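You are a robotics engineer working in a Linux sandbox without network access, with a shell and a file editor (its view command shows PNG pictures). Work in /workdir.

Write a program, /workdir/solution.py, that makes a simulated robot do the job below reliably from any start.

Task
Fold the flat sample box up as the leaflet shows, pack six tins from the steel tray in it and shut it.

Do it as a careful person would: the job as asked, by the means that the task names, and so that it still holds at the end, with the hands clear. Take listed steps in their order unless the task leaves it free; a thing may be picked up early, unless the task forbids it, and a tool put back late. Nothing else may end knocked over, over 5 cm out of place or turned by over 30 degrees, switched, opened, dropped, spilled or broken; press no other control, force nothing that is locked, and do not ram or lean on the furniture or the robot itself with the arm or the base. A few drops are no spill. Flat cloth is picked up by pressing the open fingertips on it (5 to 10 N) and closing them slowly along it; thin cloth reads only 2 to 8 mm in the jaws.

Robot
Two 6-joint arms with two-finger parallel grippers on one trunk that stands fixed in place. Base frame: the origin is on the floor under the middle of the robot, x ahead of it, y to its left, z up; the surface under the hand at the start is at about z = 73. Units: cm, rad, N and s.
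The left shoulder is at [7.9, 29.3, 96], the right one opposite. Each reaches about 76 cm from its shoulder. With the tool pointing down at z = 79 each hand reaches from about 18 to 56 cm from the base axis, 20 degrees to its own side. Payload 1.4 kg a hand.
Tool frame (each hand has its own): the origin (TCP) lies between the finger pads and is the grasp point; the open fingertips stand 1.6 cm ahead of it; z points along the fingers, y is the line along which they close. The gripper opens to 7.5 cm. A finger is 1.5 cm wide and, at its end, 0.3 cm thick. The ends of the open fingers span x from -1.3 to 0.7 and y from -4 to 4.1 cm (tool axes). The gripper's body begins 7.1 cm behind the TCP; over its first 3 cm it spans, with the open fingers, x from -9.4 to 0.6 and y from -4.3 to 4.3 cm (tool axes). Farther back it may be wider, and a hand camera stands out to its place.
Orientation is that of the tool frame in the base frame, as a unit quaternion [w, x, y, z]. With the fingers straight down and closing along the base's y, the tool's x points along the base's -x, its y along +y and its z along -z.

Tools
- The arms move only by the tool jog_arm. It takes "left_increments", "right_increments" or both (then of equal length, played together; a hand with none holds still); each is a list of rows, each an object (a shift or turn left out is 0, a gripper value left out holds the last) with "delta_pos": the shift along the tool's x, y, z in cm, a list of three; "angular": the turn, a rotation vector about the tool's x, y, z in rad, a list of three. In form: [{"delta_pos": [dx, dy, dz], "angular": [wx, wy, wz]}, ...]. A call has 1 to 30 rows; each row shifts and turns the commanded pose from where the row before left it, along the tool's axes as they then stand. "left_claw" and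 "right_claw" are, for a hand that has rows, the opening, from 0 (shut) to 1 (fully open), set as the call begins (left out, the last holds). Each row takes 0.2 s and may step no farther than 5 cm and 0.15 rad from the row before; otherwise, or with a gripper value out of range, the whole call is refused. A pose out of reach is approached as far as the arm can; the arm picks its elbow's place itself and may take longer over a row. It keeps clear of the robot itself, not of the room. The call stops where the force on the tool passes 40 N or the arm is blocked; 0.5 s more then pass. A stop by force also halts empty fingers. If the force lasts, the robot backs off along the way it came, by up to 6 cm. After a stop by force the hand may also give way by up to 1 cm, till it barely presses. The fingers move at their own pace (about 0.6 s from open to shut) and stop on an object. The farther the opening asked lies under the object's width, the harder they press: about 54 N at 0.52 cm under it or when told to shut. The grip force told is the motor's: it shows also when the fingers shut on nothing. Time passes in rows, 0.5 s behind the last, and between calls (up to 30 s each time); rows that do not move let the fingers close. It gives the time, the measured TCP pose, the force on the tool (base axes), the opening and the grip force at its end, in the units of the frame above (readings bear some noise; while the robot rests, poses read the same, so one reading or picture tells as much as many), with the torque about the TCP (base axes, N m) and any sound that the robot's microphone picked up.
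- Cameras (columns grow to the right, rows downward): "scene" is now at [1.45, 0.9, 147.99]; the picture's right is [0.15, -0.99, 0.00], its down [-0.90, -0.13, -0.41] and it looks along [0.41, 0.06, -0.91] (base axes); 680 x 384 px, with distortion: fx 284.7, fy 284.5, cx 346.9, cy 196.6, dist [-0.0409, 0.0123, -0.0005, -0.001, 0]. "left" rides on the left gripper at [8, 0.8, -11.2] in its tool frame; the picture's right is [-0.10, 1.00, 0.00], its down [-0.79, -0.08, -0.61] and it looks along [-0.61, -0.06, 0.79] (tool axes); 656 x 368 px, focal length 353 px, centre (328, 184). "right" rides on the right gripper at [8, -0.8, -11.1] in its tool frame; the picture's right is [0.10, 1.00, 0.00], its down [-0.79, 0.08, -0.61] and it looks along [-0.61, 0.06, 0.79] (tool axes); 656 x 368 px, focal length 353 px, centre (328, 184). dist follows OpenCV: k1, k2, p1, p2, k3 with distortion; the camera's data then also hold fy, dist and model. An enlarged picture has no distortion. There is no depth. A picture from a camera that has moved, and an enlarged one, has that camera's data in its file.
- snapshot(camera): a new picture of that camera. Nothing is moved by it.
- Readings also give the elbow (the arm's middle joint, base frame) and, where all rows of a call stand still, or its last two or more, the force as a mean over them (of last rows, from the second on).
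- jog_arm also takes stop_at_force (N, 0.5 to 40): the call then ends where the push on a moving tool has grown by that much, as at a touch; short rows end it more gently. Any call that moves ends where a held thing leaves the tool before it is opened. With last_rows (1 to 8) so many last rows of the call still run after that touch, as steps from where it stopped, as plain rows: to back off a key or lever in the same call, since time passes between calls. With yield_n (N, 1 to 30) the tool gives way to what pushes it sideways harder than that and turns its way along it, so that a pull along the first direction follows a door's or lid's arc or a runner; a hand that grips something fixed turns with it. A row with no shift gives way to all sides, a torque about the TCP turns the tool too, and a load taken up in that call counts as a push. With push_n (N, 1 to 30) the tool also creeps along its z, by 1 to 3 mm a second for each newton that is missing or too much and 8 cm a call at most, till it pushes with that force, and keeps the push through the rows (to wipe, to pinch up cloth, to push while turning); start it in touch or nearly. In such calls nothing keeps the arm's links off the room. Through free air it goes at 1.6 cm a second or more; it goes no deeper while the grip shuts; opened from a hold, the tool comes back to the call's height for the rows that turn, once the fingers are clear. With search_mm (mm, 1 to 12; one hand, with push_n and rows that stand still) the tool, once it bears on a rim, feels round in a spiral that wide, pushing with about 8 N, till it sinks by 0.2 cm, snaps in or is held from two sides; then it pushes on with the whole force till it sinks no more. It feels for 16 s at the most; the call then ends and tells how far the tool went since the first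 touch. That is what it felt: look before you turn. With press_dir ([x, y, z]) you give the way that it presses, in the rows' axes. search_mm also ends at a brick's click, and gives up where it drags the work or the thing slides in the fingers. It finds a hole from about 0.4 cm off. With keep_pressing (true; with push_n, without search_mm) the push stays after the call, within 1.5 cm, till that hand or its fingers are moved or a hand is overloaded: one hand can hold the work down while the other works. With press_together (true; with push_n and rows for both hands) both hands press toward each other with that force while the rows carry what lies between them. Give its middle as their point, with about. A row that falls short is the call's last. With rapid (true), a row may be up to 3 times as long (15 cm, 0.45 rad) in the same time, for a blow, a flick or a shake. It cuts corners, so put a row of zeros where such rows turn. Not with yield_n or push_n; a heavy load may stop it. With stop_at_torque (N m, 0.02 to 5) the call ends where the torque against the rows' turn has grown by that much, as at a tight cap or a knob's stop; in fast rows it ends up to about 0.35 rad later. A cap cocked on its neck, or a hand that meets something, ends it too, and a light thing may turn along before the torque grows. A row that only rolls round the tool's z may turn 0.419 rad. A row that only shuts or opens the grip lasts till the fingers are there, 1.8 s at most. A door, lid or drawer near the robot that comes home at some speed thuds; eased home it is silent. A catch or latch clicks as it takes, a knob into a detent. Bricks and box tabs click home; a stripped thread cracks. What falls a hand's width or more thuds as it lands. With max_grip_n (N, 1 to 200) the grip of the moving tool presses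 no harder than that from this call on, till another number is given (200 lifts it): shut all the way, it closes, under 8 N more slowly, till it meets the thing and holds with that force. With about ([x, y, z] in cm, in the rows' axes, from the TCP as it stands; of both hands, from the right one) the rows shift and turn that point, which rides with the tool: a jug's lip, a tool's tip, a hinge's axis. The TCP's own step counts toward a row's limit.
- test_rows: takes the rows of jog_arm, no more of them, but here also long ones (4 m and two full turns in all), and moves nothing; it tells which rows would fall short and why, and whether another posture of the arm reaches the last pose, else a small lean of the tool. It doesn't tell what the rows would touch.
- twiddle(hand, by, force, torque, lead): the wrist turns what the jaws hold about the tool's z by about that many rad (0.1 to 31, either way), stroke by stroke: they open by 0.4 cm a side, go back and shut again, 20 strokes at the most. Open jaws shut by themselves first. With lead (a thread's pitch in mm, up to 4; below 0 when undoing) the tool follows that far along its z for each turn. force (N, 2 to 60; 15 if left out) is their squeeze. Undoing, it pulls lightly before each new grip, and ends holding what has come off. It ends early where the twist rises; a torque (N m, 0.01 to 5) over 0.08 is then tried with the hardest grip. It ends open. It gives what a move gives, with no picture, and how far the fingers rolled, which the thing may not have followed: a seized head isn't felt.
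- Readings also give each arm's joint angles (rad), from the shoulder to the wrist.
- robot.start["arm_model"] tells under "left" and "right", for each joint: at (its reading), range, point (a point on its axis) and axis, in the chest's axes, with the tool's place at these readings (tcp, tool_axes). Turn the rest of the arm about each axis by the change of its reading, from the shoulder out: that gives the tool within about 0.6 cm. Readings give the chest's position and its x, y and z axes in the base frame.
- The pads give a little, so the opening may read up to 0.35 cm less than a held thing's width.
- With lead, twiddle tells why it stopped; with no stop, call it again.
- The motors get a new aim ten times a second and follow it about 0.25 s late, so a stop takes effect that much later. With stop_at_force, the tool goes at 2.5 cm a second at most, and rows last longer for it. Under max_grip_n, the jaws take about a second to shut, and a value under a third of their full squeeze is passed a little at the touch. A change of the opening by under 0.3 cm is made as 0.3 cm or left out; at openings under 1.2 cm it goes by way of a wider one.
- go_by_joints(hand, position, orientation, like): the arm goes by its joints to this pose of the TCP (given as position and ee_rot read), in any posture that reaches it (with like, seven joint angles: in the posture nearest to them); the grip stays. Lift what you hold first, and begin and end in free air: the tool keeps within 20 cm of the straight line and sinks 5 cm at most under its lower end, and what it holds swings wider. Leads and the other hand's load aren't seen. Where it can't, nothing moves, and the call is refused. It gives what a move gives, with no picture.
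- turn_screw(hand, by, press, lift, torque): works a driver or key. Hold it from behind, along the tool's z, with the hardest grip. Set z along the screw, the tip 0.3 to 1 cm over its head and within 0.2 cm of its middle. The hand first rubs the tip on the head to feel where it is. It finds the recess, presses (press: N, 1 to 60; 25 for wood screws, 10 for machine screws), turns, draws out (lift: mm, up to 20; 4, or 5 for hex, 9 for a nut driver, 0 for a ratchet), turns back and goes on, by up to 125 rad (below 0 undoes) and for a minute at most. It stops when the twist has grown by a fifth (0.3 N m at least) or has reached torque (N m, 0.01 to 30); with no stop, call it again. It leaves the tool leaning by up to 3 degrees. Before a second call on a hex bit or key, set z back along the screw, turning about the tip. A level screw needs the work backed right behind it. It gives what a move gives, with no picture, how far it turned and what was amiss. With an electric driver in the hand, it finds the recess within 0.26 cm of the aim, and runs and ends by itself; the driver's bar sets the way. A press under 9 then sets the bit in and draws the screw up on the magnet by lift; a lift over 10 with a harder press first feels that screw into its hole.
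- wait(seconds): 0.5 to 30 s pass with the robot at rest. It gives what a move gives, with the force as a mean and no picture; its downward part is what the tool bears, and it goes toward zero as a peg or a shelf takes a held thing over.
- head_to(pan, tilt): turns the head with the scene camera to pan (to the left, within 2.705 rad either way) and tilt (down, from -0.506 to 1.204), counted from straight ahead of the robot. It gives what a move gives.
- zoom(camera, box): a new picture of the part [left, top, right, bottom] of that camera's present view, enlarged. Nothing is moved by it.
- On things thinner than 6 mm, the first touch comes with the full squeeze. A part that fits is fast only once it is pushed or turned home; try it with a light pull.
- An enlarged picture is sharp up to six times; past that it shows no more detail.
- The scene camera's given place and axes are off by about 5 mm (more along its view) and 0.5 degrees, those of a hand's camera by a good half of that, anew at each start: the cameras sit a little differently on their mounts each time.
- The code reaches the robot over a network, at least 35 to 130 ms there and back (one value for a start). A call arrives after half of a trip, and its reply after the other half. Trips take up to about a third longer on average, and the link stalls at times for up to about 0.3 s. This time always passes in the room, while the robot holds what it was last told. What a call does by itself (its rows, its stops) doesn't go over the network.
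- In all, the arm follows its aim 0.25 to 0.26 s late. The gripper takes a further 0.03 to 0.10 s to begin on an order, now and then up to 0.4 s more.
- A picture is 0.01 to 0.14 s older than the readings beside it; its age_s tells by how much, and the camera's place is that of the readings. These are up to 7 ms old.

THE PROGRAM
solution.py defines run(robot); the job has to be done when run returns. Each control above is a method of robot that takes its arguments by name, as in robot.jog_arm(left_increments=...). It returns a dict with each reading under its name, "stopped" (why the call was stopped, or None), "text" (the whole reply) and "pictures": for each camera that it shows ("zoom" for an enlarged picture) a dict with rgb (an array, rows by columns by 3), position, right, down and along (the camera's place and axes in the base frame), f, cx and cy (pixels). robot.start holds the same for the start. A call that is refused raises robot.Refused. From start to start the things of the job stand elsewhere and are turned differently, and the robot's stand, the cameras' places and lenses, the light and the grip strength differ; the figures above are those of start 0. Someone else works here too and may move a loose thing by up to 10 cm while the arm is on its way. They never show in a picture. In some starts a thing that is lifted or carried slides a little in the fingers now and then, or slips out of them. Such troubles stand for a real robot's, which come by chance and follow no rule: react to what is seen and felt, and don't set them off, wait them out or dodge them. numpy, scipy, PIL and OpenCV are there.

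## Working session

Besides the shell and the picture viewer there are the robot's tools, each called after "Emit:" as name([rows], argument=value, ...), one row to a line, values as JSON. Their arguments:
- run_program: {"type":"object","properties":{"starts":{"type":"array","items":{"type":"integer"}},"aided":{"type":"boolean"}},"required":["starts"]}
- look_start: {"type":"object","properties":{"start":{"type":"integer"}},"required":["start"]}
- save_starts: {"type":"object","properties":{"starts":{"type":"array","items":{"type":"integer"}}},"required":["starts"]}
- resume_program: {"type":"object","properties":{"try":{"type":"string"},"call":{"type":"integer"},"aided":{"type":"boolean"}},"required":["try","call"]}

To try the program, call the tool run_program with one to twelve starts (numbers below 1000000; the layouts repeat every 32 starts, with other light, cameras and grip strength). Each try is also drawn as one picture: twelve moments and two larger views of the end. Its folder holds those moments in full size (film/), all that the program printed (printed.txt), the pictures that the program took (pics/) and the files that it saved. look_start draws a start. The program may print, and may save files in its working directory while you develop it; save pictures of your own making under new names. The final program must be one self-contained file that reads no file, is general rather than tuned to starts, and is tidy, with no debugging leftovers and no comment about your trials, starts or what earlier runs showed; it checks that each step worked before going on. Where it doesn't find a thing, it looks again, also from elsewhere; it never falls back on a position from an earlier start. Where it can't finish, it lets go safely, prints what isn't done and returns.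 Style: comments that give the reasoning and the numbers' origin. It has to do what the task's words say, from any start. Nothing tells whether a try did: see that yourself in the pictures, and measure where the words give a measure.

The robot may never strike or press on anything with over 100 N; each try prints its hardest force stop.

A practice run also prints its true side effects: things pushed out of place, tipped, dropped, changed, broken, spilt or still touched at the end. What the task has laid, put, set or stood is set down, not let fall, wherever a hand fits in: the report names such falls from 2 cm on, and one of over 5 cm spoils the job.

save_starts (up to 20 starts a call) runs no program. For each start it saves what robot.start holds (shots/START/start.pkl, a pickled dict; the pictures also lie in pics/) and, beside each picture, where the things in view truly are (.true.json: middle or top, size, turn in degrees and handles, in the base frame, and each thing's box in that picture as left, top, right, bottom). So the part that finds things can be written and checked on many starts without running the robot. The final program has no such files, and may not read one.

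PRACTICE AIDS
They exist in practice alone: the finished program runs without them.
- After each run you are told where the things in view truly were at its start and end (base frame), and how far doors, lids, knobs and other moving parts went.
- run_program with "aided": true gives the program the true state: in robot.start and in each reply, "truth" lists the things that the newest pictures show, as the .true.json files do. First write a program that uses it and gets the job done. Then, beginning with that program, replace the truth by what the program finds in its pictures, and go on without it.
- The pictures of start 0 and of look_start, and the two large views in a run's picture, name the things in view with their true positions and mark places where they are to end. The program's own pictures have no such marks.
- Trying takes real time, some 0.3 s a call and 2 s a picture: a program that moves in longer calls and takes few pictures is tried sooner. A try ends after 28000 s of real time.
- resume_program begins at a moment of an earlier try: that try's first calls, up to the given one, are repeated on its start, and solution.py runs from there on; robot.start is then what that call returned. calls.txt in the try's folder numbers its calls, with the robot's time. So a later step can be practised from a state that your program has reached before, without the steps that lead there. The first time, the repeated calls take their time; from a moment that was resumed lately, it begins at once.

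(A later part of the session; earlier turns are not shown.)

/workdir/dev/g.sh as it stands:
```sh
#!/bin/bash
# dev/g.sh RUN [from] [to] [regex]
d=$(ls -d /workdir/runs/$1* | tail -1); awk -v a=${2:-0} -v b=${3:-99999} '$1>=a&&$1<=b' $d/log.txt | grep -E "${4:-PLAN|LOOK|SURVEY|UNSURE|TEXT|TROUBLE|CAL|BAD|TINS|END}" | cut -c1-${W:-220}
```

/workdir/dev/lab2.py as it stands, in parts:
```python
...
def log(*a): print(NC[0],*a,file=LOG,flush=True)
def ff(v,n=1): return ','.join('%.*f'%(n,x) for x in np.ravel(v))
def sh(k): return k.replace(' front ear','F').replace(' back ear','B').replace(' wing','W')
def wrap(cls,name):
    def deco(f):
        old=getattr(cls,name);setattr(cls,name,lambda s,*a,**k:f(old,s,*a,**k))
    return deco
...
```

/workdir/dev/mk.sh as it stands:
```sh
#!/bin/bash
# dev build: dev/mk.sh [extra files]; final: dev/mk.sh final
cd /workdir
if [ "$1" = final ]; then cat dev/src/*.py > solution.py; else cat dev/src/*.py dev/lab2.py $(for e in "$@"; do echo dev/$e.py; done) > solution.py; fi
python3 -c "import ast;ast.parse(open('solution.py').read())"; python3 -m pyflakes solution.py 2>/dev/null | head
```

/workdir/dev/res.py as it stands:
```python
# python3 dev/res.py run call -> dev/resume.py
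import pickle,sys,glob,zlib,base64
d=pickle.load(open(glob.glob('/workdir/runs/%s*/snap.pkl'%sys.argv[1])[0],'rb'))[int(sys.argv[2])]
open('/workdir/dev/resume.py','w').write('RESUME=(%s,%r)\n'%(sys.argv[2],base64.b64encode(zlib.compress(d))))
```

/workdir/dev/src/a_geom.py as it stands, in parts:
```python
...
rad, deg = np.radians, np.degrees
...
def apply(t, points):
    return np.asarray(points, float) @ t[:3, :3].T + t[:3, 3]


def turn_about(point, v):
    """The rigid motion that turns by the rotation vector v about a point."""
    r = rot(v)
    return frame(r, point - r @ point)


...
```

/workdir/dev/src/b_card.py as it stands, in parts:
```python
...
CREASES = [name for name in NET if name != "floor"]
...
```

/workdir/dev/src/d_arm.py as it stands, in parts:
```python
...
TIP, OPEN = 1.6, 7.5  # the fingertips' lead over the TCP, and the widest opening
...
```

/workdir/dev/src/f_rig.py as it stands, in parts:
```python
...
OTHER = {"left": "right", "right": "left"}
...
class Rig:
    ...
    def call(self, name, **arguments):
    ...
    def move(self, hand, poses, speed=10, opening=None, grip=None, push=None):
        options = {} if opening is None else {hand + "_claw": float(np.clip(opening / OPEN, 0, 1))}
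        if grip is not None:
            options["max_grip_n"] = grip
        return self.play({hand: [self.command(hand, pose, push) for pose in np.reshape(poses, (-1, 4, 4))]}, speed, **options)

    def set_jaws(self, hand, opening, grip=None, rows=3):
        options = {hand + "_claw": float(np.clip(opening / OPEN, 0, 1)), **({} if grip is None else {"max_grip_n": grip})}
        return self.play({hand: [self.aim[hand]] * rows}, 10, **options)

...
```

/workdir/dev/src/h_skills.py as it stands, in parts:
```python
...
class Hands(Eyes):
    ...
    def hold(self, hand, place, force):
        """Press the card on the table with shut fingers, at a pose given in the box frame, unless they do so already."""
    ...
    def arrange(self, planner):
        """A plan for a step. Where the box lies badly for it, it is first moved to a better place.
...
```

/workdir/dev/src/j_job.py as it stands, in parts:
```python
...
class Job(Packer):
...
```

View /workdir/runs/058_start12/film.png

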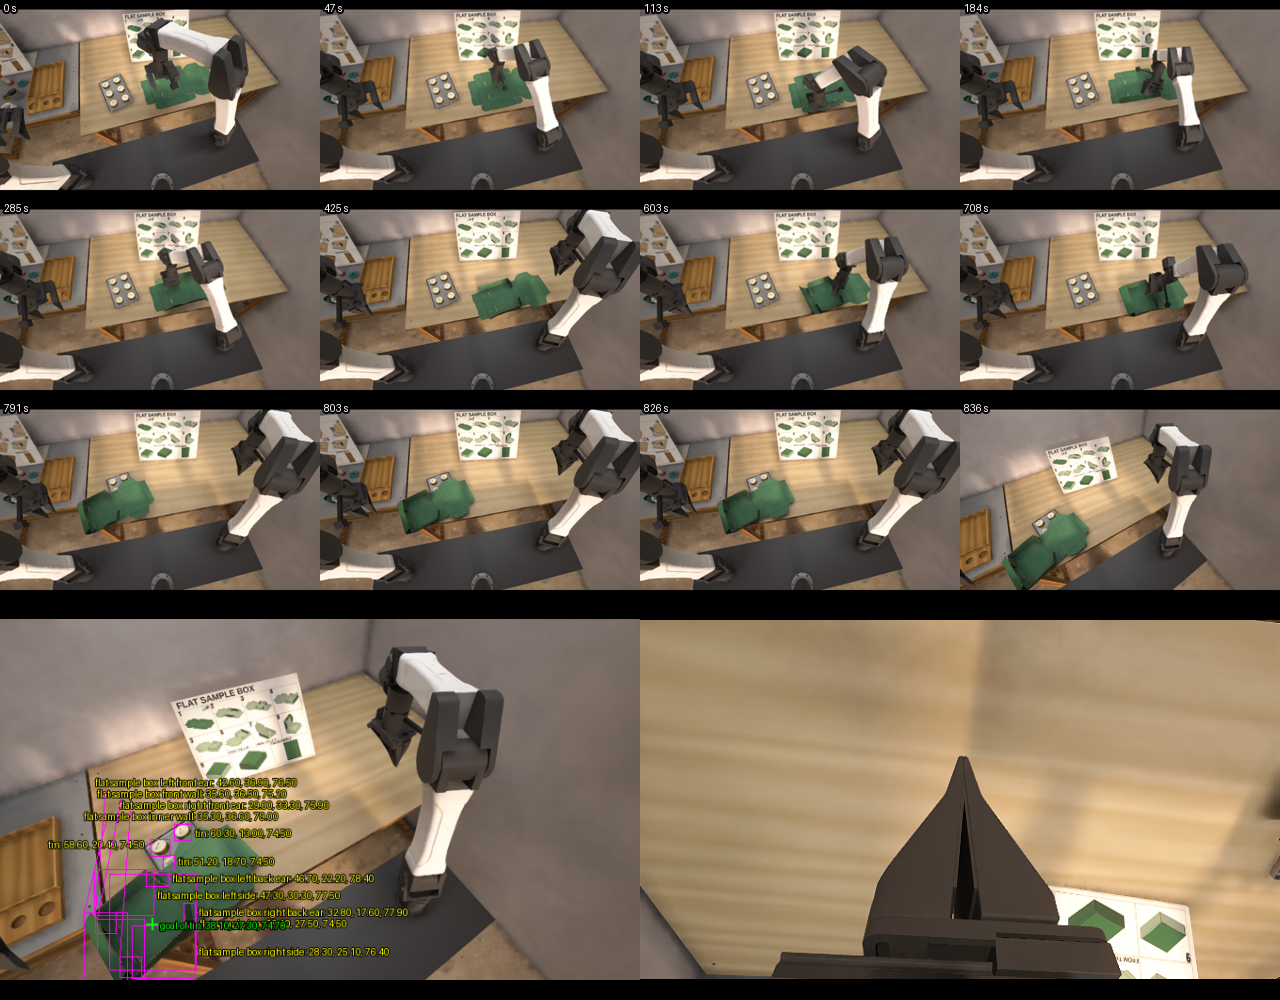

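```bash
cd /workdir; tail -60 runs/041_start10/log.txt | cut -c1-230; echo; grep -n "def plan_roll" -A32 runs/041_start10/solution.py | cut -c1-200
```

```text
385 l tip -0.1,8.3,9.0 z -0.00,-0.59,-0.81 e -0.0,0.6,-0.0 F -4,8,1 M -0.03,-0.01,-0.06 w 0.0 40
386 PEEK 39.5,-25.6,3.0 {'inner': 13.2, 'rim': 30.1, 'near back ear': 82.2, 'front': 66.6, 'far back ear': 76.4, 'near': 78.8, 'near front ear': 83.5}
387 l tip -0.1,5.1,8.6 z 0.00,-0.58,-0.81 e 0.0,0.3,0.2 F -6,10,3 M -0.05,-0.05,-0.03 w 0.0 40
388 PEEK 39.5,-25.6,3.0 {'inner': 12.8, 'rim': 28.8, 'near back ear': 82.2, 'front': 87.6, 'far back ear': 76.4, 'near front ear': 90.4, 'far front ear': 89.5}
389 l tip -0.0,15.7,8.9 z -0.00,-0.58,-0.82 e 0.0,0.2,-0.3 F -1,-1,-1 M -0.04,-0.08,0.08 w 0.0 41
390 LOOK free True 51/57 box 38.9,-25.4,0.0,0.0,-0.0,3.1 true 39.5,-25.6,3.0 {'front': (42, 41.7), 'rim': (16, 16.2), 'inner': (6, 6.4), 'far': (80, 80.6), 'far front ear': (78, None), 'far back ear': (77, 76.4), 'near': (78, 78.1
391 r tip -0.7,-4.7,3.2 z -0.00,0.00,-1.00 e -0.2,-0.0,-0.1 F 4,-1,-3 M 0.02,-0.05,0.02 w 0.0 0
391 MARK scooped
391 PLAN bend right 0.4 0.00,-0.43,-0.90 -1.00,0.00,-0.00 0.00,-0.03,-1.00 hold 0.0,0.0,0.0 0.00,0.00,1.00
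392 l tip -5.1,63.9,24.3 z 0.00,-0.00,-1.00 e 0.3,0.0,-0.2 F 5,1,2 M -0.00,-0.05,0.08 w 0.0 41
393 r tip -0.3,14.2,9.7 z 0.00,-0.43,-0.90 e -0.3,-0.1,0.1 F -5,-4,-0 M 0.05,-0.01,0.06 w 3.01 0
394 LOOK check True 62/66 box 38.9,-25.4,-0.0,0.0,0.0,2.8 true 39.5,-25.6,3.0 {'front': (42, 41.7), 'rim': (16, 16.2), 'inner': (6, 6.4), 'far': (80, 80.6), 'far front ear': (78, 78.4), 'far back ear': (77, None), 'near': (78, 78.
395 r tip -0.3,12.7,6.1 z -0.00,-0.43,-0.90 e -0.3,0.2,0.3 F -0,2,1 M 0.00,0.01,-0.03 w 3.01 0
396 r tip -0.3,12.6,5.9 z -0.00,-0.43,-0.90 e -0.3,0.0,0.2 F -4,-4,1 M 0.06,-0.04,0.03 w 0.22 30
397 PEEK 39.6,-25.6,3.0 {'inner': 6.3, 'rim': 16.2, 'front': 41.6, 'near front ear': 81.9, 'far front ear': 78.4, 'near': 78.1, 'far': 80.6, 'near back ear': 82.1}
398 r tip -0.2,9.9,4.9 z -0.00,0.81,-0.58 e -0.2,0.0,0.4 F -4,1,5 M -0.16,-0.06,-0.08 w 0.26 30
399 PEEK 39.4,-25.4,2.0 {'inner': 19.5, 'rim': 86.2, 'front': 38.1, 'near front ear': 81.6, 'far front ear': 78.2, 'near': 78.1, 'far': 80.6, 'near back ear': 82.1}
400 r tip -0.5,11.9,6.0 z -0.00,-0.02,-1.00 e -0.4,0.1,0.2 F -2,-1,1 M 0.06,0.05,-0.00 w 0.22 30
401 r tip -0.4,11.9,6.0 z -0.00,-0.02,-1.00 e -0.4,0.1,0.3 F -1,0,-1 M -0.01,-0.02,-0.01 w 2.02 0
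402 r tip -0.3,12.0,9.9 z -0.00,-0.03,-1.00 e -0.3,-0.0,0.0 F 6,2,-1 M 0.03,0.01,0.07 w 2.02 0
403 LOOK free True 33/34 box 38.7,-25.1,-0.0,0.0,0.0,3.2 true 39.4,-25.5,3.0 {'front': (37, 37.4), 'rim': (43, 42.5), 'inner': (8, 7.6), 'far': (80, 80.6), 'far front ear': (78, 78.1), 'far back ear': (77, None), 'near': (78, 78.1
403 MARK bent
403 PLAN roll left -0.9 0.37,-0.62,-0.69 -0.93,-0.25,-0.28 0.37,-0.11,-0.92 hold 0.3,-4.8,2.0 0.23,0.12,-0.97
404 r tip 0.3,-4.8,3.6 z 0.22,0.11,-0.97 e -0.4,-0.2,0.2 F 5,-1,-4 M -0.04,0.03,-0.00 w 0.0 16
405 LOOK check True 85/90 box 38.8,-25.3,-0.0,0.0,0.0,3.2 true 39.4,-25.5,3.0 {'front': (38, 37.4), 'rim': (43, None), 'inner': (8, None), 'far': (81, 80.6), 'far front ear': (78, 78.1), 'far back ear': (77, 76.4), 'near': (78, 78
406 r tip 0.4,-4.7,1.1 z 0.23,0.11,-0.97 e -0.2,-0.1,0.1 F -1,1,1 M -0.03,0.05,-0.06 w 0.0 16
407 r tip 0.5,-4.7,0.6 z 0.23,0.11,-0.97 e -0.2,-0.2,0.2 F 0,-0,3 M -0.02,0.04,-0.05 w 0.0 16
408 r tip 0.5,-4.7,0.5 z 0.23,0.11,-0.97 e -0.2,-0.1,0.3 F -4,-0,8 M 0.03,0.04,-0.03 w 0.0 16
409 r tip 0.1,-4.7,0.2 z 0.22,0.11,-0.97 e 1.1,0.5,0.9 F 2,-1,23 M 0.01,0.17,-0.02 w 0.0 16
409 MARK held
410 l tip -0.0,15.4,9.8 z 0.37,-0.62,-0.69 e 0.1,0.2,-0.0 F 0,-1,2 M 0.12,-0.02,-0.03 w 4.45 0
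411 LOOK check True 63/67 box 38.7,-25.3,-0.0,0.0,0.0,3.4 true 39.4,-25.5,3.0 {'front': (38, 37.4), 'rim': (43, 42.5), 'inner': (8, 7.6), 'far': (81, 80.6), 'far front ear': (78, None), 'far back ear': (77, 76.4), 'near': (78, 78.
412 l tip 0.0,15.4,4.9 z 0.37,-0.62,-0.69 e 0.0,0.2,0.0 F -1,2,3 M 0.07,-0.00,0.06 w 4.45 0
413 l tip 0.0,10.1,5.9 z 0.38,-0.62,-0.69 e 0.1,0.3,0.0 F -5,7,2 M -0.00,-0.02,-0.06 w 4.42 0
414 PEEK 39.4,-25.5,3.0 {'rim': 49.4, 'inner': 7.9, 'front': 64.9, 'near back ear': 82.1, 'far back ear': 76.4, 'near front ear': 82.6, 'far front ear': 83.1}
415 l tip 0.0,8.0,5.5 z 0.37,-0.62,-0.69 e 0.1,0.1,0.2 F -2,5,3 M -0.03,-0.02,-0.09 w 4.42 0
416 PEEK 39.4,-25.5,3.0 {'rim': 55.7, 'inner': 8.7, 'front': 79.3, 'near front ear': 88.2, 'near back ear': 82.1, 'far back ear': 76.4, 'far front ear': 87.0}
417 l tip -0.1,6.8,5.2 z 0.37,-0.59,-0.72 e 0.2,-0.1,0.7 F -2,6,4 M -0.08,-0.03,-0.05 w 4.13 0
418 PEEK 39.4,-25.5,3.0 {'rim': 57.3, 'inner': 10.0, 'front': 88.5, 'near front ear': 101.6, 'near back ear': 82.1, 'far back ear': 76.4, 'far front ear': 98.9}
419 l tip -0.1,6.2,4.6 z 0.37,-0.47,-0.80 e 0.2,-0.5,1.4 F -5,14,16 M -0.23,0.13,-0.09 w 3.74 0
420 l tip -0.0,6.2,4.3 z 0.37,-0.47,-0.80 e 0.2,-0.8,1.8 F -4,11,22 M -0.10,0.17,-0.13 w 3.78 2
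421 PEEK 39.4,-25.5,3.0 {'rim': 55.7, 'inner': 34.2, 'front': 91.7, 'near front ear': 107.8, 'near back ear': 82.1, 'far back ear': 76.4, 'far front ear': 103.2}
422 l tip -0.1,6.3,4.1 z 0.37,-0.29,-0.88 e 0.2,-1.0,2.5 F -4,9,28 M -0.28,0.25,-0.11 w 3.23 4
423 PEEK 39.4,-25.5,3.0 {'rim': 49.0, 'inner': 49.8, 'front': 91.4, 'near front ear': 106.3, 'near back ear': 82.1, 'far back ear': 76.4, 'far front ear': 101.8}
424 l tip 0.1,7.1,2.9 z 0.40,-0.09,-0.91 e 0.3,-0.7,2.6 F -1,3,13 M -0.30,0.03,-0.00 w 2.5 2
425 PEEK 39.4,-25.5,3.0 {'inner': 76.3, 'front': 88.3, 'rim': 83.3, 'near front ear': 89.4, 'near back ear': 82.1, 'far front ear': 89.4, 'far back ear': 76.4}
425 MARK rolled
426 r tip 0.5,-4.6,3.4 z 0.23,0.12,-0.97 e -0.3,-0.1,-0.0 F 2,0,-2 M -0.00,-0.07,-0.01 w 0.0 17
427 PEEK 39.4,-25.3,3.0 {'inner': 75.0, 'front': 88.5, 'rim': 86.4, 'near front ear': 89.5, 'far front ear': 89.5, 'near back ear': 82.1, 'far back ear': 76.4}
428 l tip -0.1,7.6,1.3 z 0.38,-0.11,-0.92 e -0.1,0.3,-0.1 F -3,4,-1 M 0.06,-0.07,-0.03 w 0.86 55
429 PEEK 39.2,-25.3,3.0 {'front': 89.8, 'inner': 107.0, 'rim': 73.3, 'near front ear': 89.6, 'near back ear': 82.0, 'far front ear': 89.6, 'far back ear': 76.2}
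430 l tip -0.2,7.6,1.2 z 0.38,-0.11,-0.92 e -0.1,0.4,-0.3 F 3,-7,-1 M 0.10,-0.05,-0.01 w 3.04 0
431 PEEK 39.1,-25.1,3.0 {'front': 89.7, 'inner': 105.9, 'rim': 72.9, 'near front ear': 89.6, 'far front ear': 89.6, 'far back ear': 76.2, 'near back ear': 82.0}
432 l tip -2.3,8.1,6.7 z 0.38,-0.12,-0.92 e -0.1,0.1,-0.2 F 4,-9,-1 M -0.02,-0.01,-0.05 w 3.04 0
433 LOOK free True 16/24 box 38.5,-25.2,-0.0,-0.0,0.0,3.3 true 39.1,-25.1,3.0 {'front': (90, 89.7), 'rim': (73, 72.9), 'inner': (106, 105.9), 'far': (81, None), 'far front ear': (90, 89.6), 'far back ear': (77, 76.2), 'near': (78,
433 MARK locked
434 l tip -4.4,63.8,24.2 z -0.00,0.00,-1.00 e 0.5,0.2,-0.2 F 5,2,2 M 0.03,-0.02,0.03 w 3.04 0
435 r tip -8.1,-20.4,24.4 z -0.00,0.01,-1.00 e -0.3,-0.1,-0.0 F 0,0,-2 M 0.02,-0.04,-0.02 w 0.0 17
436 LOOK free True 127/134 box 38.2,-25.0,-0.0,0.0,-0.0,4.4 true 39.1,-25.1,3.0 {'front': (90, None), 'rim': (73, None), 'inner': (106, None), 'far': (81, None), 'far front ear': (90, None), 'far back ear': (77, 76.2), 'near': (88
436 MARK end

1265:    def plan_roll(self, box):
1266-        """Open jaws go astride the front wall: one finger takes the inner wall over the ears and down, the other backs the wall."""
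1267-        # The front wall's angle, the bend at its top, the share left of the first lean, and the opening.
1268-        course = [(64, 66, 1, 4.4), (75, 78, 1, 4.4), (80, 92, 0.9, 4.2), (85, 110, 0.65, 3.7), (88, 130, 0.3, 3.2), (90, 150, 0, 2.4)]
1269-        shapes = [{}] + [front_shape(*step[:2]) for step in course]
1270-        square = dict.fromkeys(("near", "far", "near front ear", "far front ear"), 90)
1271-        for shape in shapes[-4:]:  # by then the wall's top has pressed the ears down
1272-            shape.update(square)
1273-        options = [(first, last, skew) for first in (-42, -32) for last in (0, -7) for skew in (0, 12, -12, 22, -22)]
1274-        cost = np.array([abs(first + 42) / 40 + abs(last) / 15 + abs(skew) / 70 for first, last, skew in options])
1275-        done = self.folded(box, **front_shape(90, 180), **square)
1276-        touched = ("front", "rim", "inner", "near front ear", "far front ear")
1277-        pushes = []
1278-        for flip in (1, -1):
1279-            turns = np.array([[jaw_turn(box[:3, 1], last + step[2] * (first - last), flip, skew) for step in course[:1] + course]
1280-                              for first, last, skew in options])
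1281-            poses, stages, normals, _ = self.following(box, "inner", (0, 15.9), shapes, turns, [step[3] for step in course[:1] + course], (-flip,), touched)
1282-            shut = frames_of(turns[:, -1], apply(box, [0, 7.3, 1.4]) - TIP * turns[:, -1, :, 2])
1283-            drawn = frames_of(turns[:, -1], shut[:, :3, 3] - 6 * turns[:, -1, :, 2])
1284-            poses = np.concatenate([poses, shut[:, None], drawn[:, None]], 1)
1285-            pushes += [self.best_push(box, hand, poses, stages + [Stage(1, done, touched), Stage(3, done, touched)], normals, cost) for hand in HANDS]
1286-        return self.with_holder(box, pushes, ("floor",), (0, -2))
1287-
1288-    def push(self, push):
1289-        """Run a push while the other hand holds the card, up to its last pose under load."""
1290-        hand = push.hand
1291-        self.travel(hand, self.world.box() @ push.poses[0], push.stages[0].opening)
1292-        self.check(hand)
1293-        box = self.world.box()
1294-        poses, normals = box @ push.poses, push.normals @ box[:3, :3].T
1295-        self.move(hand, poses[:2], speed=7)
1296-        for k in range(2, len(normals)):
1297-            for _ in range(2):
```

```bash
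cd /workdir; for s in 3 7 11; do echo == $s; W=230 dev/g.sh 058_start$s 255 2000 'STEP doubling|LOOK|SURVEY|TROUBLE|TEXT' | grep -A40 'STEP doubling' | grep -v STEP | sed -e 's/box [^ ]* [^ ]*//' -e 's/farB=[^ ]*//' -e 's/nearB=[^ ]*//' | head -30; done
```

```text
== 3
282 LOOK r 48/49 w4/269 s47  rim=6/5 inner=3/3 far=85/85 farF=79/78  near=83/83 nearF=83/81 
296 LOOK r 48/48 w5/263 s48  rim=10/8 inner=4/6 far=85/85 farF=79/78  near=84/83 nearF=83/81 
307 LOOK r 51/51 w4/259 s51  rim=20/10 inner=8/20 far=85/85 farF=79/78  near=85/83 nearF=82/81 
326 LOOK l 37/40 w5/142 s34 r2  front=39/40 rim=23/12 inner=10/22 far=83 farF=79  near=84/80 nearF=83/82 
337 LOOK r 49/54 w5/282 s42 r27  front=42/39 rim=24/11 inner=11/34 far=80/80 farF=79/79  near=84/80 nearF=83/82 
346 LOOK r 46/52 w6/282 s38 r26  front=44/37 rim=24/12 inner=11/39 far=79/80 farF=78/78  near=84/80 nearF=83/82 
356 LOOK r 45/53 w4/289 s36 r22  front=44/36 rim=24/11 inner=11/41 far=77/80 farF=78/78  near=84/80 nearF=83/82 
365 LOOK r 45/52 w5/291 s37 r24  front=44/34 rim=25/11 inner=12/43 far=76/80 farF=78/78  near=84/80 nearF=83/81 
374 LOOK r 45/53 w4/293 s36 r23  front=42/31 rim=25/11 inner=12/46 far=76/80 farF=78/78  near=84/80 nearF=83/81 
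383 LOOK r 41/42 w5/294 s37 r19  front=38/31 rim=33/11 inner=10/45 far=75/80 farF=78/78  near=84/80 nearF=83/81 
398 TEXT ['stopped in row 2 (left hand): the held thing left the tool; the commanded pose is now the measured one']
398 TROUBLE stopped in row 2 (left hand): the held thing left the tool; the commanded pose is now the measured one ['double_front', 'roll_front', 'roll', 'push', 'lead', 'steer', 'play']
407 SURVEY  261/266 w27/773 s238 r200  front=50 rim=42 inner=18 far=82 farF=78  near=80/81 nearF=80 
423 TEXT ['stopped in row 2 (left hand): the held thing left the tool; the commanded pose is now the measured one']
423 TROUBLE stopped in row 2 (left hand): the held thing left the tool; the commanded pose is now the measured one ['double_front', 'roll_front', 'roll', 'push', 'lead', 'steer', 'play']
432 SURVEY  263/265 w23/772 s249 r216  front=50 rim=44 inner=20 far=82 farF=78  near=81/82 nearF=82 
447 TEXT ['stopped in row 2 (left hand): the held thing left the tool; the commanded pose is now the measured one']
447 TROUBLE stopped in row 2 (left hand): the held thing left the tool; the commanded pose is now the measured one ['double_front', 'roll_front', 'roll', 'push', 'lead', 'steer', 'play']
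456 SURVEY  260/263 w25/772 s244 r214  front=50 rim=44 inner=21 far=82 farF=78  near=81/82 nearF=83 
472 TEXT ['stopped in row 2 (left hand): the held thing left the tool; the commanded pose is now the measured one']
472 TROUBLE stopped in row 2 (left hand): the held thing left the tool; the commanded pose is now the measured one ['double_front', 'roll_front', 'roll', 'push', 'lead', 'steer', 'play']
481 SURVEY  259/262 w23/770 s245 r222  front=50 rim=45 inner=21 far=82 farF=78  near=80/82 nearF=82 
== 7
363 LOOK r 55/55 w5/303 s55  rim=6/5 inner=3/3 far=83/82 farF=83/82  near=82/82 nearF=84/81 
375 LOOK r 52/53 w4/286 s51  rim=10/8 inner=4/6 far=83/82 farF=83/82  near=83/82 nearF=84/81 
392 LOOK l 49/51 w10/177 s44 r21  front=43/42 rim=14/10 inner=6/9 far=82 farF=84  near=82/80 nearF=84/82 
403 LOOK r 51/55 w7/301 s44 r33  front=44/40 rim=29/12 inner=8/35 far=81/81 farF=84/82  near=83/80 nearF=84/81 
412 LOOK r 56/61 w7/259 s48 r33  front=44/36 rim=30/12 inner=8/41 far=79/80 farF=83/82  near=83/80 nearF=84/81 
421 LOOK r 56/65 w6/309 s46 r31  front=43/35 rim=30/12 inner=9/41 far=78/80 farF=83/82  near=83/80 nearF=83/81 
430 LOOK r 56/63 w5/311 s48 r30  front=42/34 rim=30/12 inner=9/42 far=78/80 farF=86/82  near=83/80 nearF=82/81 
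439 LOOK r 61/78 w6/309 s44 r32  front=41/32 rim=30/12 inner=9/44 far=77/80 farF=82/82  near=83/80 nearF=82/80 
448 LOOK r 58/68 w7/314 s46 r32  front=40/32 rim=30/11 inner=9/43 far=78/80 farF=82/82  near=83/80 nearF=82/80 
457 LOOK r 57/64 w5/318 s48 r31  front=39/32 rim=30/11 inner=9/43 far=78/80 farF=82/81  near=83/80 nearF=82/80 
469 SURVEY  276/282 w33/777 s253 r234  front=26 rim=55 inner=6 far=81 farF=82  near=79/80 nearF=80/80 
480 SURVEY  235/236 w37/807 s218  front=31 rim=51 inner=3 far=81 farF=82  near=77/78 nearF=80 
500 TEXT ['stopped in row 2 (left hand): the force on the tool passed its limit at 40 N (the readings are from after the stop); the commanded pose is now the measured one']
500 TROUBLE stopped in row 2 (left hand): the force on the tool passed its limit at 40 N (the readings are from after the stop); the commanded pose is now the measured one ['double_front', 'roll_front', 'roll', 'push', 'lead', 'st
509 SURVEY  265/275 w26/782 s243 r216  front=46 rim=53 inner=17 far=84 farF=82  near=81/82 nearF=79 
523 TEXT ['stopped in row 2 (left hand): the held thing left the tool; the commanded pose is now the measured one']
523 TROUBLE stopped in row 2 (left hand): the held thing left the tool; the commanded pose is now the measured one ['double_front', 'roll_front', 'roll', 'push', 'lead', 'steer', 'play']
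532 SURVEY  270/274 w23/780 s255 r214  front=48 rim=51 inner=16 far=83 farF=83  near=80/82 nearF=79 
547 TEXT ['stopped in row 2 (left hand): the held thing left the tool; the commanded pose is now the measured one']
547 TROUBLE stopped in row 2 (left hand): the held thing left the tool; the commanded pose is now the measured one ['double_front', 'roll_front', 'roll', 'push', 'lead', 'steer', 'play']
556 SURVEY  270/274 w23/779 s255 r218  front=49 rim=50 inner=16 far=82 farF=83  near=80/81 nearF=80 
== 11
271 LOOK r 51/51 w5/295 s51  rim=6/6 inner=3/3 far=83/83 farF=82/81  near=83/83 nearF=83/81 
282 LOOK r 52/53 w6/299 s51  rim=10/9 inner=4/4 far=83/83 farF=82/81  near=83/83 nearF=83/81 
293 LOOK r 54/54 w4/290 s54  rim=17/12 inner=5/9 far=83/83 farF=82/81  near=84/83 nearF=83/81 
310 LOOK l 49/52 w10/177 s44 r12  front=41/42 rim=20/14 inner=7/12 far=82 farF=83  near=84/80 nearF=83/82 
321 LOOK r 54/55 w7/301 s49 r26  front=41/40 rim=32/16 inner=8/30 far=81/81 farF=83/81  near=84/80 nearF=83/82 
337 TEXT ['stopped in row 2 (left hand): the force on the tool passed its limit at 43 N (the readings are from after the stop); the commanded pose is now the measured one']
337 TROUBLE stopped in row 2 (left hand): the force on the tool passed its limit at 43 N (the readings are from after the stop); the commanded pose is now the measured one ['double_front', 'roll_front', 'roll', 'push', 'lead', 'st
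347 SURVEY  265/271 w36/794 s240 r199  front=51 rim=36 inner=12 far=81 farF=81  near=79/80 nearF=82 
364 TEXT ['stopped in row 2 (left hand): the force on the tool passed its limit at 42 N (the readings are from after the stop); the commanded pose is now the measured one']
364 TROUBLE stopped in row 2 (left hand): the force on the tool passed its limit at 42 N (the readings are from after the stop); the commanded pose is now the measured one ['double_front', 'roll_front', 'roll', 'push', 'lead', 'st
374 SURVEY  261/265 w33/790 s240 r191  front=52 rim=36 inner=13 far=81 farF=81  near=80/81 nearF=82 
393 TEXT ['stopped in row 2 (left hand): the force on the tool passed its limit at 42 N (the readings are from after the stop); the commanded pose is now the measured one']
393 TROUBLE stopped in row 2 (left hand): the force on the tool passed its limit at 42 N (the readings are from after the stop); the commanded pose is now the measured one ['double_front', 'roll_front', 'roll', 'push', 'lead', 'st
399 TEXT ['right hand out of reach, approached as far as the arm can: row 11 (row 11: joint 4 at its end (1 is at the shoulder); short by 0.9 cm and 0.035 rad)']
401 SURVEY  251/261 w33/788 s226 r191  front=54 rim=38 inner=14 far=83 farF=81  near=82 nearF=78 
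428 SURVEY  BAD 0/15 w14/14 s-17 r-14  front=53/90 rim=39/32 inner=17/125 back=-0/-9 far=82/87 farF=82/90  near=82/87 nearF=78/90 
431 SURVEY  BAD 0/18 w5/5 s-15 r-11  front=53/90 rim=39/32 inner=17/125 back=-0/-9 far=82/87 farF=82/90  near=82/87 nearF=78/90 
434 SURVEY  BAD 0/40 w30/30 s-43 r-34  front=53/90 rim=39/32 inner=17/125 back=-0/-9 far=82/88 farF=82/90  near=82/88 nearF=78/90 
434 TROUBLE the  to be seen ['double_front', 'roll_front', 'look', 'survey']
437 SURVEY  BAD 0/14 w8/8 s-13 r-11  front=53/90 rim=39/32 inner=17/125 back=-0/-9 far=82/88 farF=82/90  near=82/88 nearF=78/90 
440 SURVEY  BAD 0/17 w5/5 s-14 r-11  front=53/90 rim=39/32 inner=17/125 back=-0/-9 far=82/88 farF=82/90  near=82/88 nearF=78/90 
443 SURVEY  BAD 0/40 w31/31 s-43 r-34  front=53/90 rim=39/32 inner=17/125 back=-0/-9 far=82/88 farF=82/90  near=82/88 nearF=78/90 
446 SURVEY  BAD 0/17 w7/7 s-15 r-14  front=53/90 rim=39/31 inner=17/125 back=-0/-9 far=82/88 farF=82/90  near=82/88 nearF=78/90 
449 SURVEY  BAD 0/18 w5/5 s-15 r-10  front=53/90 rim=39/31 inner=17/126 back=-0/-9 far=82/88 farF=82/90  near=82/88 nearF=78/90 
452 SURVEY  BAD 0/17 w19/19 s-21 r-24  front=53/90 rim=39/31 inner=17/126 back=-0/-9 far=82/88 farF=82/90  near=82/88 nearF=78/90 
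455 SURVEY  BAD 0/44 w42/42 s-52 r-42  front=53/90 rim=39/31 inner=17/126 back=-0/-9 far=82/88 farF=82/90  near=82/88 nearF=78/90 
458 SURVEY  BAD 0/18 w5/5 s-15 r-9  front=53/90 rim=39/31 inner=17/126 back=-0/-9 far=82/88 farF=82/90  near=82/88 nearF=78/90 
461 SURVEY  BAD 0/40 w33/33 s-44 r-35  front=53/90 rim=39/31 inner=17/126 back=-0/-9 far=82/88 farF=82/90  near=82/88 nearF=78/90 
```

```bash
cd /workdir; nproc; free -g | head -2; cat > dev/spy.py <<'EOF'
SPY=[0]
def peek(s,cam='scene'):
    r=s.call('snapshot',camera=cam);a=TRUTH.get('a',{})
    LOOKS.append((NC[0],cam,{},b'',{}))
    log('PEEK',ff(TRUTH.get('b',[])),' '.join('%s=%.0f'%(sh(k),a[k]) for k in CREASES if k in a and abs(a[k])>1.5))
@wrap(Rig,'play')
def _(old,s,paths,speed,**kw):
    try: return old(s,paths,speed,**kw)
    finally:
        if SPY[0] and SPY[0] in paths: peek(s)
EOF
cat > dev/x1.py <<'EOF'
def _rf(s):
    push, place = s.arrange(s.plan_roll)
    s.hold(OTHER[push.hand], place, 22)
    SPY[0]=hand=push.hand
    shut, drawn = s.push(push)[-2:]
    peek(s,'left');peek(s,'right')
    s.move(hand, [shut] * 6, speed=5, opening=0, grip=200)
    peek(s,'left');peek(s,'right')
    box=s.world.box()
    for lean in (-8,-16,0,8):
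        p=turn_about(apply(shut,TIP*Z),rad(lean)*box[:3,0])@shut
        s.move(hand,[p]*2,speed=5)
    s.set_jaws(hand, 3)
    SPY[0]=0
    raise SystemExit
Job.roll_front=_rf
_run2=run
def run(robot):
    with suppress(SystemExit): _run2(robot)
EOF
python3 dev/res.py 058_start12 380; dev/mk.sh resume spy x1; head -3 runs/058_start12/calls.txt; sed -n 379,382p runs/058_start12/calls.txt | cut -c1-150
```

```text
2
               total        used        free      shared  buff/cache   available
Mem:               3           0           3           0           0           3
1 2.4 s jog_arm
2 3.6 s head_to
3 3.7 s snapshot
379 631.9 s jog_arm
380 632.0 s snapshot
381 635.7 s jog_arm
382 635.9 s snapshot
```

Emit:
resume_program(try="058_start12", call=380, aided=true)

```text
start 12: the program ran to its end; ended at 767 s after 150 calls; force stops 1, the hardest at 40 N; side effects: sample box is still touched; picture: runs/059_start12/film.png
truly, at the start (base frame, cm): flat sample box middle [47.9, -20.1, 73.1], turned -178.0 degrees; tin middle [58.6, 20.4, 74.5], turned -35.0 degrees; flat sample box inside top [47.9, -20.3, 73.3], turned -178.0 degrees; tin middle [45.5, 9.6, 74.5], turned -104.0 degrees; tin middle [60.3, 13.0, 74.5], turned -12.0 degrees; tin middle [43.8, 17.0, 74.5], turned -127.0 degrees; tin middle [51.2, 18.7, 74.5], turned -81.0 degrees; tin middle [52.9, 11.3, 74.5], turned -58.0 degrees; flat sample box right front ear middle [35.4, -10.4, 73.1], turned to -0.0 degrees (shut 90.0, open 0.0); flat sample box right side middle [35.7, -20.6, 73.1], turned to 0.0 degrees (shut 90.0, open 0.0); flat sample box front wall middle [47.5, -10.0, 73.1], turned to -0.0 degrees (shut 90.0, open 0.0); flat sample box wall top middle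 [47.3, -7.2, 73.1], turned to -0.0 degrees (shut 90.0, open 0.0); flat sample box inner wall middle [47.2, -4.5, 73.1], turned to -0.0 degrees (shut 90.0, open 0.0); flat sample box right back ear middle [36.2, -30.7, 73.1], turned to 0.0 degrees (shut 90.0, open 0.0); flat sample box back wall middle [48.3, -30.2, 73.1], turned to -0.0 degrees (shut 90.0, open 0.0); flat sample box left front ear middle [59.5, -9.4, 73.1], turned to -0.0 degrees (shut 90.0, open 0.0)
truly, at the end (base frame, cm): flat sample box middle [38.6, -22.6, 73.1], turned -169.0 degrees; tin middle [58.6, 20.4, 74.5], turned -35.0 degrees; flat sample box inside top [38.7, -22.8, 73.3], turned -169.0 degrees; tin middle [45.5, 9.6, 74.5], turned -104.0 degrees; tin middle [60.3, 13.0, 74.5], turned -12.0 degrees; tin middle [43.8, 17.0, 74.5], turned -127.0 degrees; tin middle [51.2, 18.7, 74.5], turned -81.0 degrees; tin middle [52.9, 11.3, 74.5], turned -58.0 degrees; flat sample box front wall middle [37.2, -15.1, 75.6], turned to 89.4 degrees (shut 90.0, open 0.0); flat sample box inner wall middle [37.3, -15.8, 75.6], turned to 85.8 degrees (shut 90.0, open 0.0); flat sample box wall top middle [37.2, -15.4, 78.0], turned to 93.4 degrees (shut 90.0, open 0.0); flat sample box back wall middle [40.5, -32.6, 73.1], turned to 0.1 degrees (shut 90.0, open 0.0); flat sample box left back ear middle [46.9, -29.0, 75.6], turned to 80.4 degrees (shut 90.0, open 0.0); flat sample box right front ear middle [30.6, -16.7, 75.6], turned to 89.6 degrees (shut 90.0, open 0.0); flat sample box right back ear middle [33.3, -31.6, 75.6], turned to 79.7 degrees (shut 90.0, open 0.0); flat sample box left side middle [48.1, -20.8, 75.6], turned to 89.8 degrees (shut 90.0, open 0.0)
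truly, parts that move: flat sample box right front ear turns from 90 (shut) to 0 (open) degrees: -0 at the start, -19.4 to 159.4 on the way, 89.6 at the end; flat sample box right side turns from 90 (shut) to 0 (open) degrees: 0 at the start, 0 to 145.9 on the way, 88.9 at the end; flat sample box front wall turns from 90 (shut) to 0 (open) degrees: -0 at the start, -2.6 to 92.3 on the way, 89.4 at the end; flat sample box wall top turns from 90 (shut) to 0 (open) degrees: -0 at the start, -0.4 to 98.4 on the way, 93.4 at the end; flat sample box inner wall turns from 90 (shut) to 0 (open) degrees: -0 at the start, -0 to 116.3 on the way, 85.8 at the end; flat sample box right back ear turns from 90 (shut) to 0 (open) degrees: 0 at the start, -19.6 to 156 on the way, 79.7 at the end; flat sample box back wall turns from 90 (shut) to 0 (open) degrees: -0 at the start, -0.2 to 0.5 on the way, 0.1 at the end; flat sample box left front ear turns from 90 (shut) to 0 (open) degrees: -0 at the start, -31.8 to 144.9 on the way, 89.5 at the end
While doubling the front wall: a pose was out of reach.
While doubling the front wall: a pose was out of reach.
```

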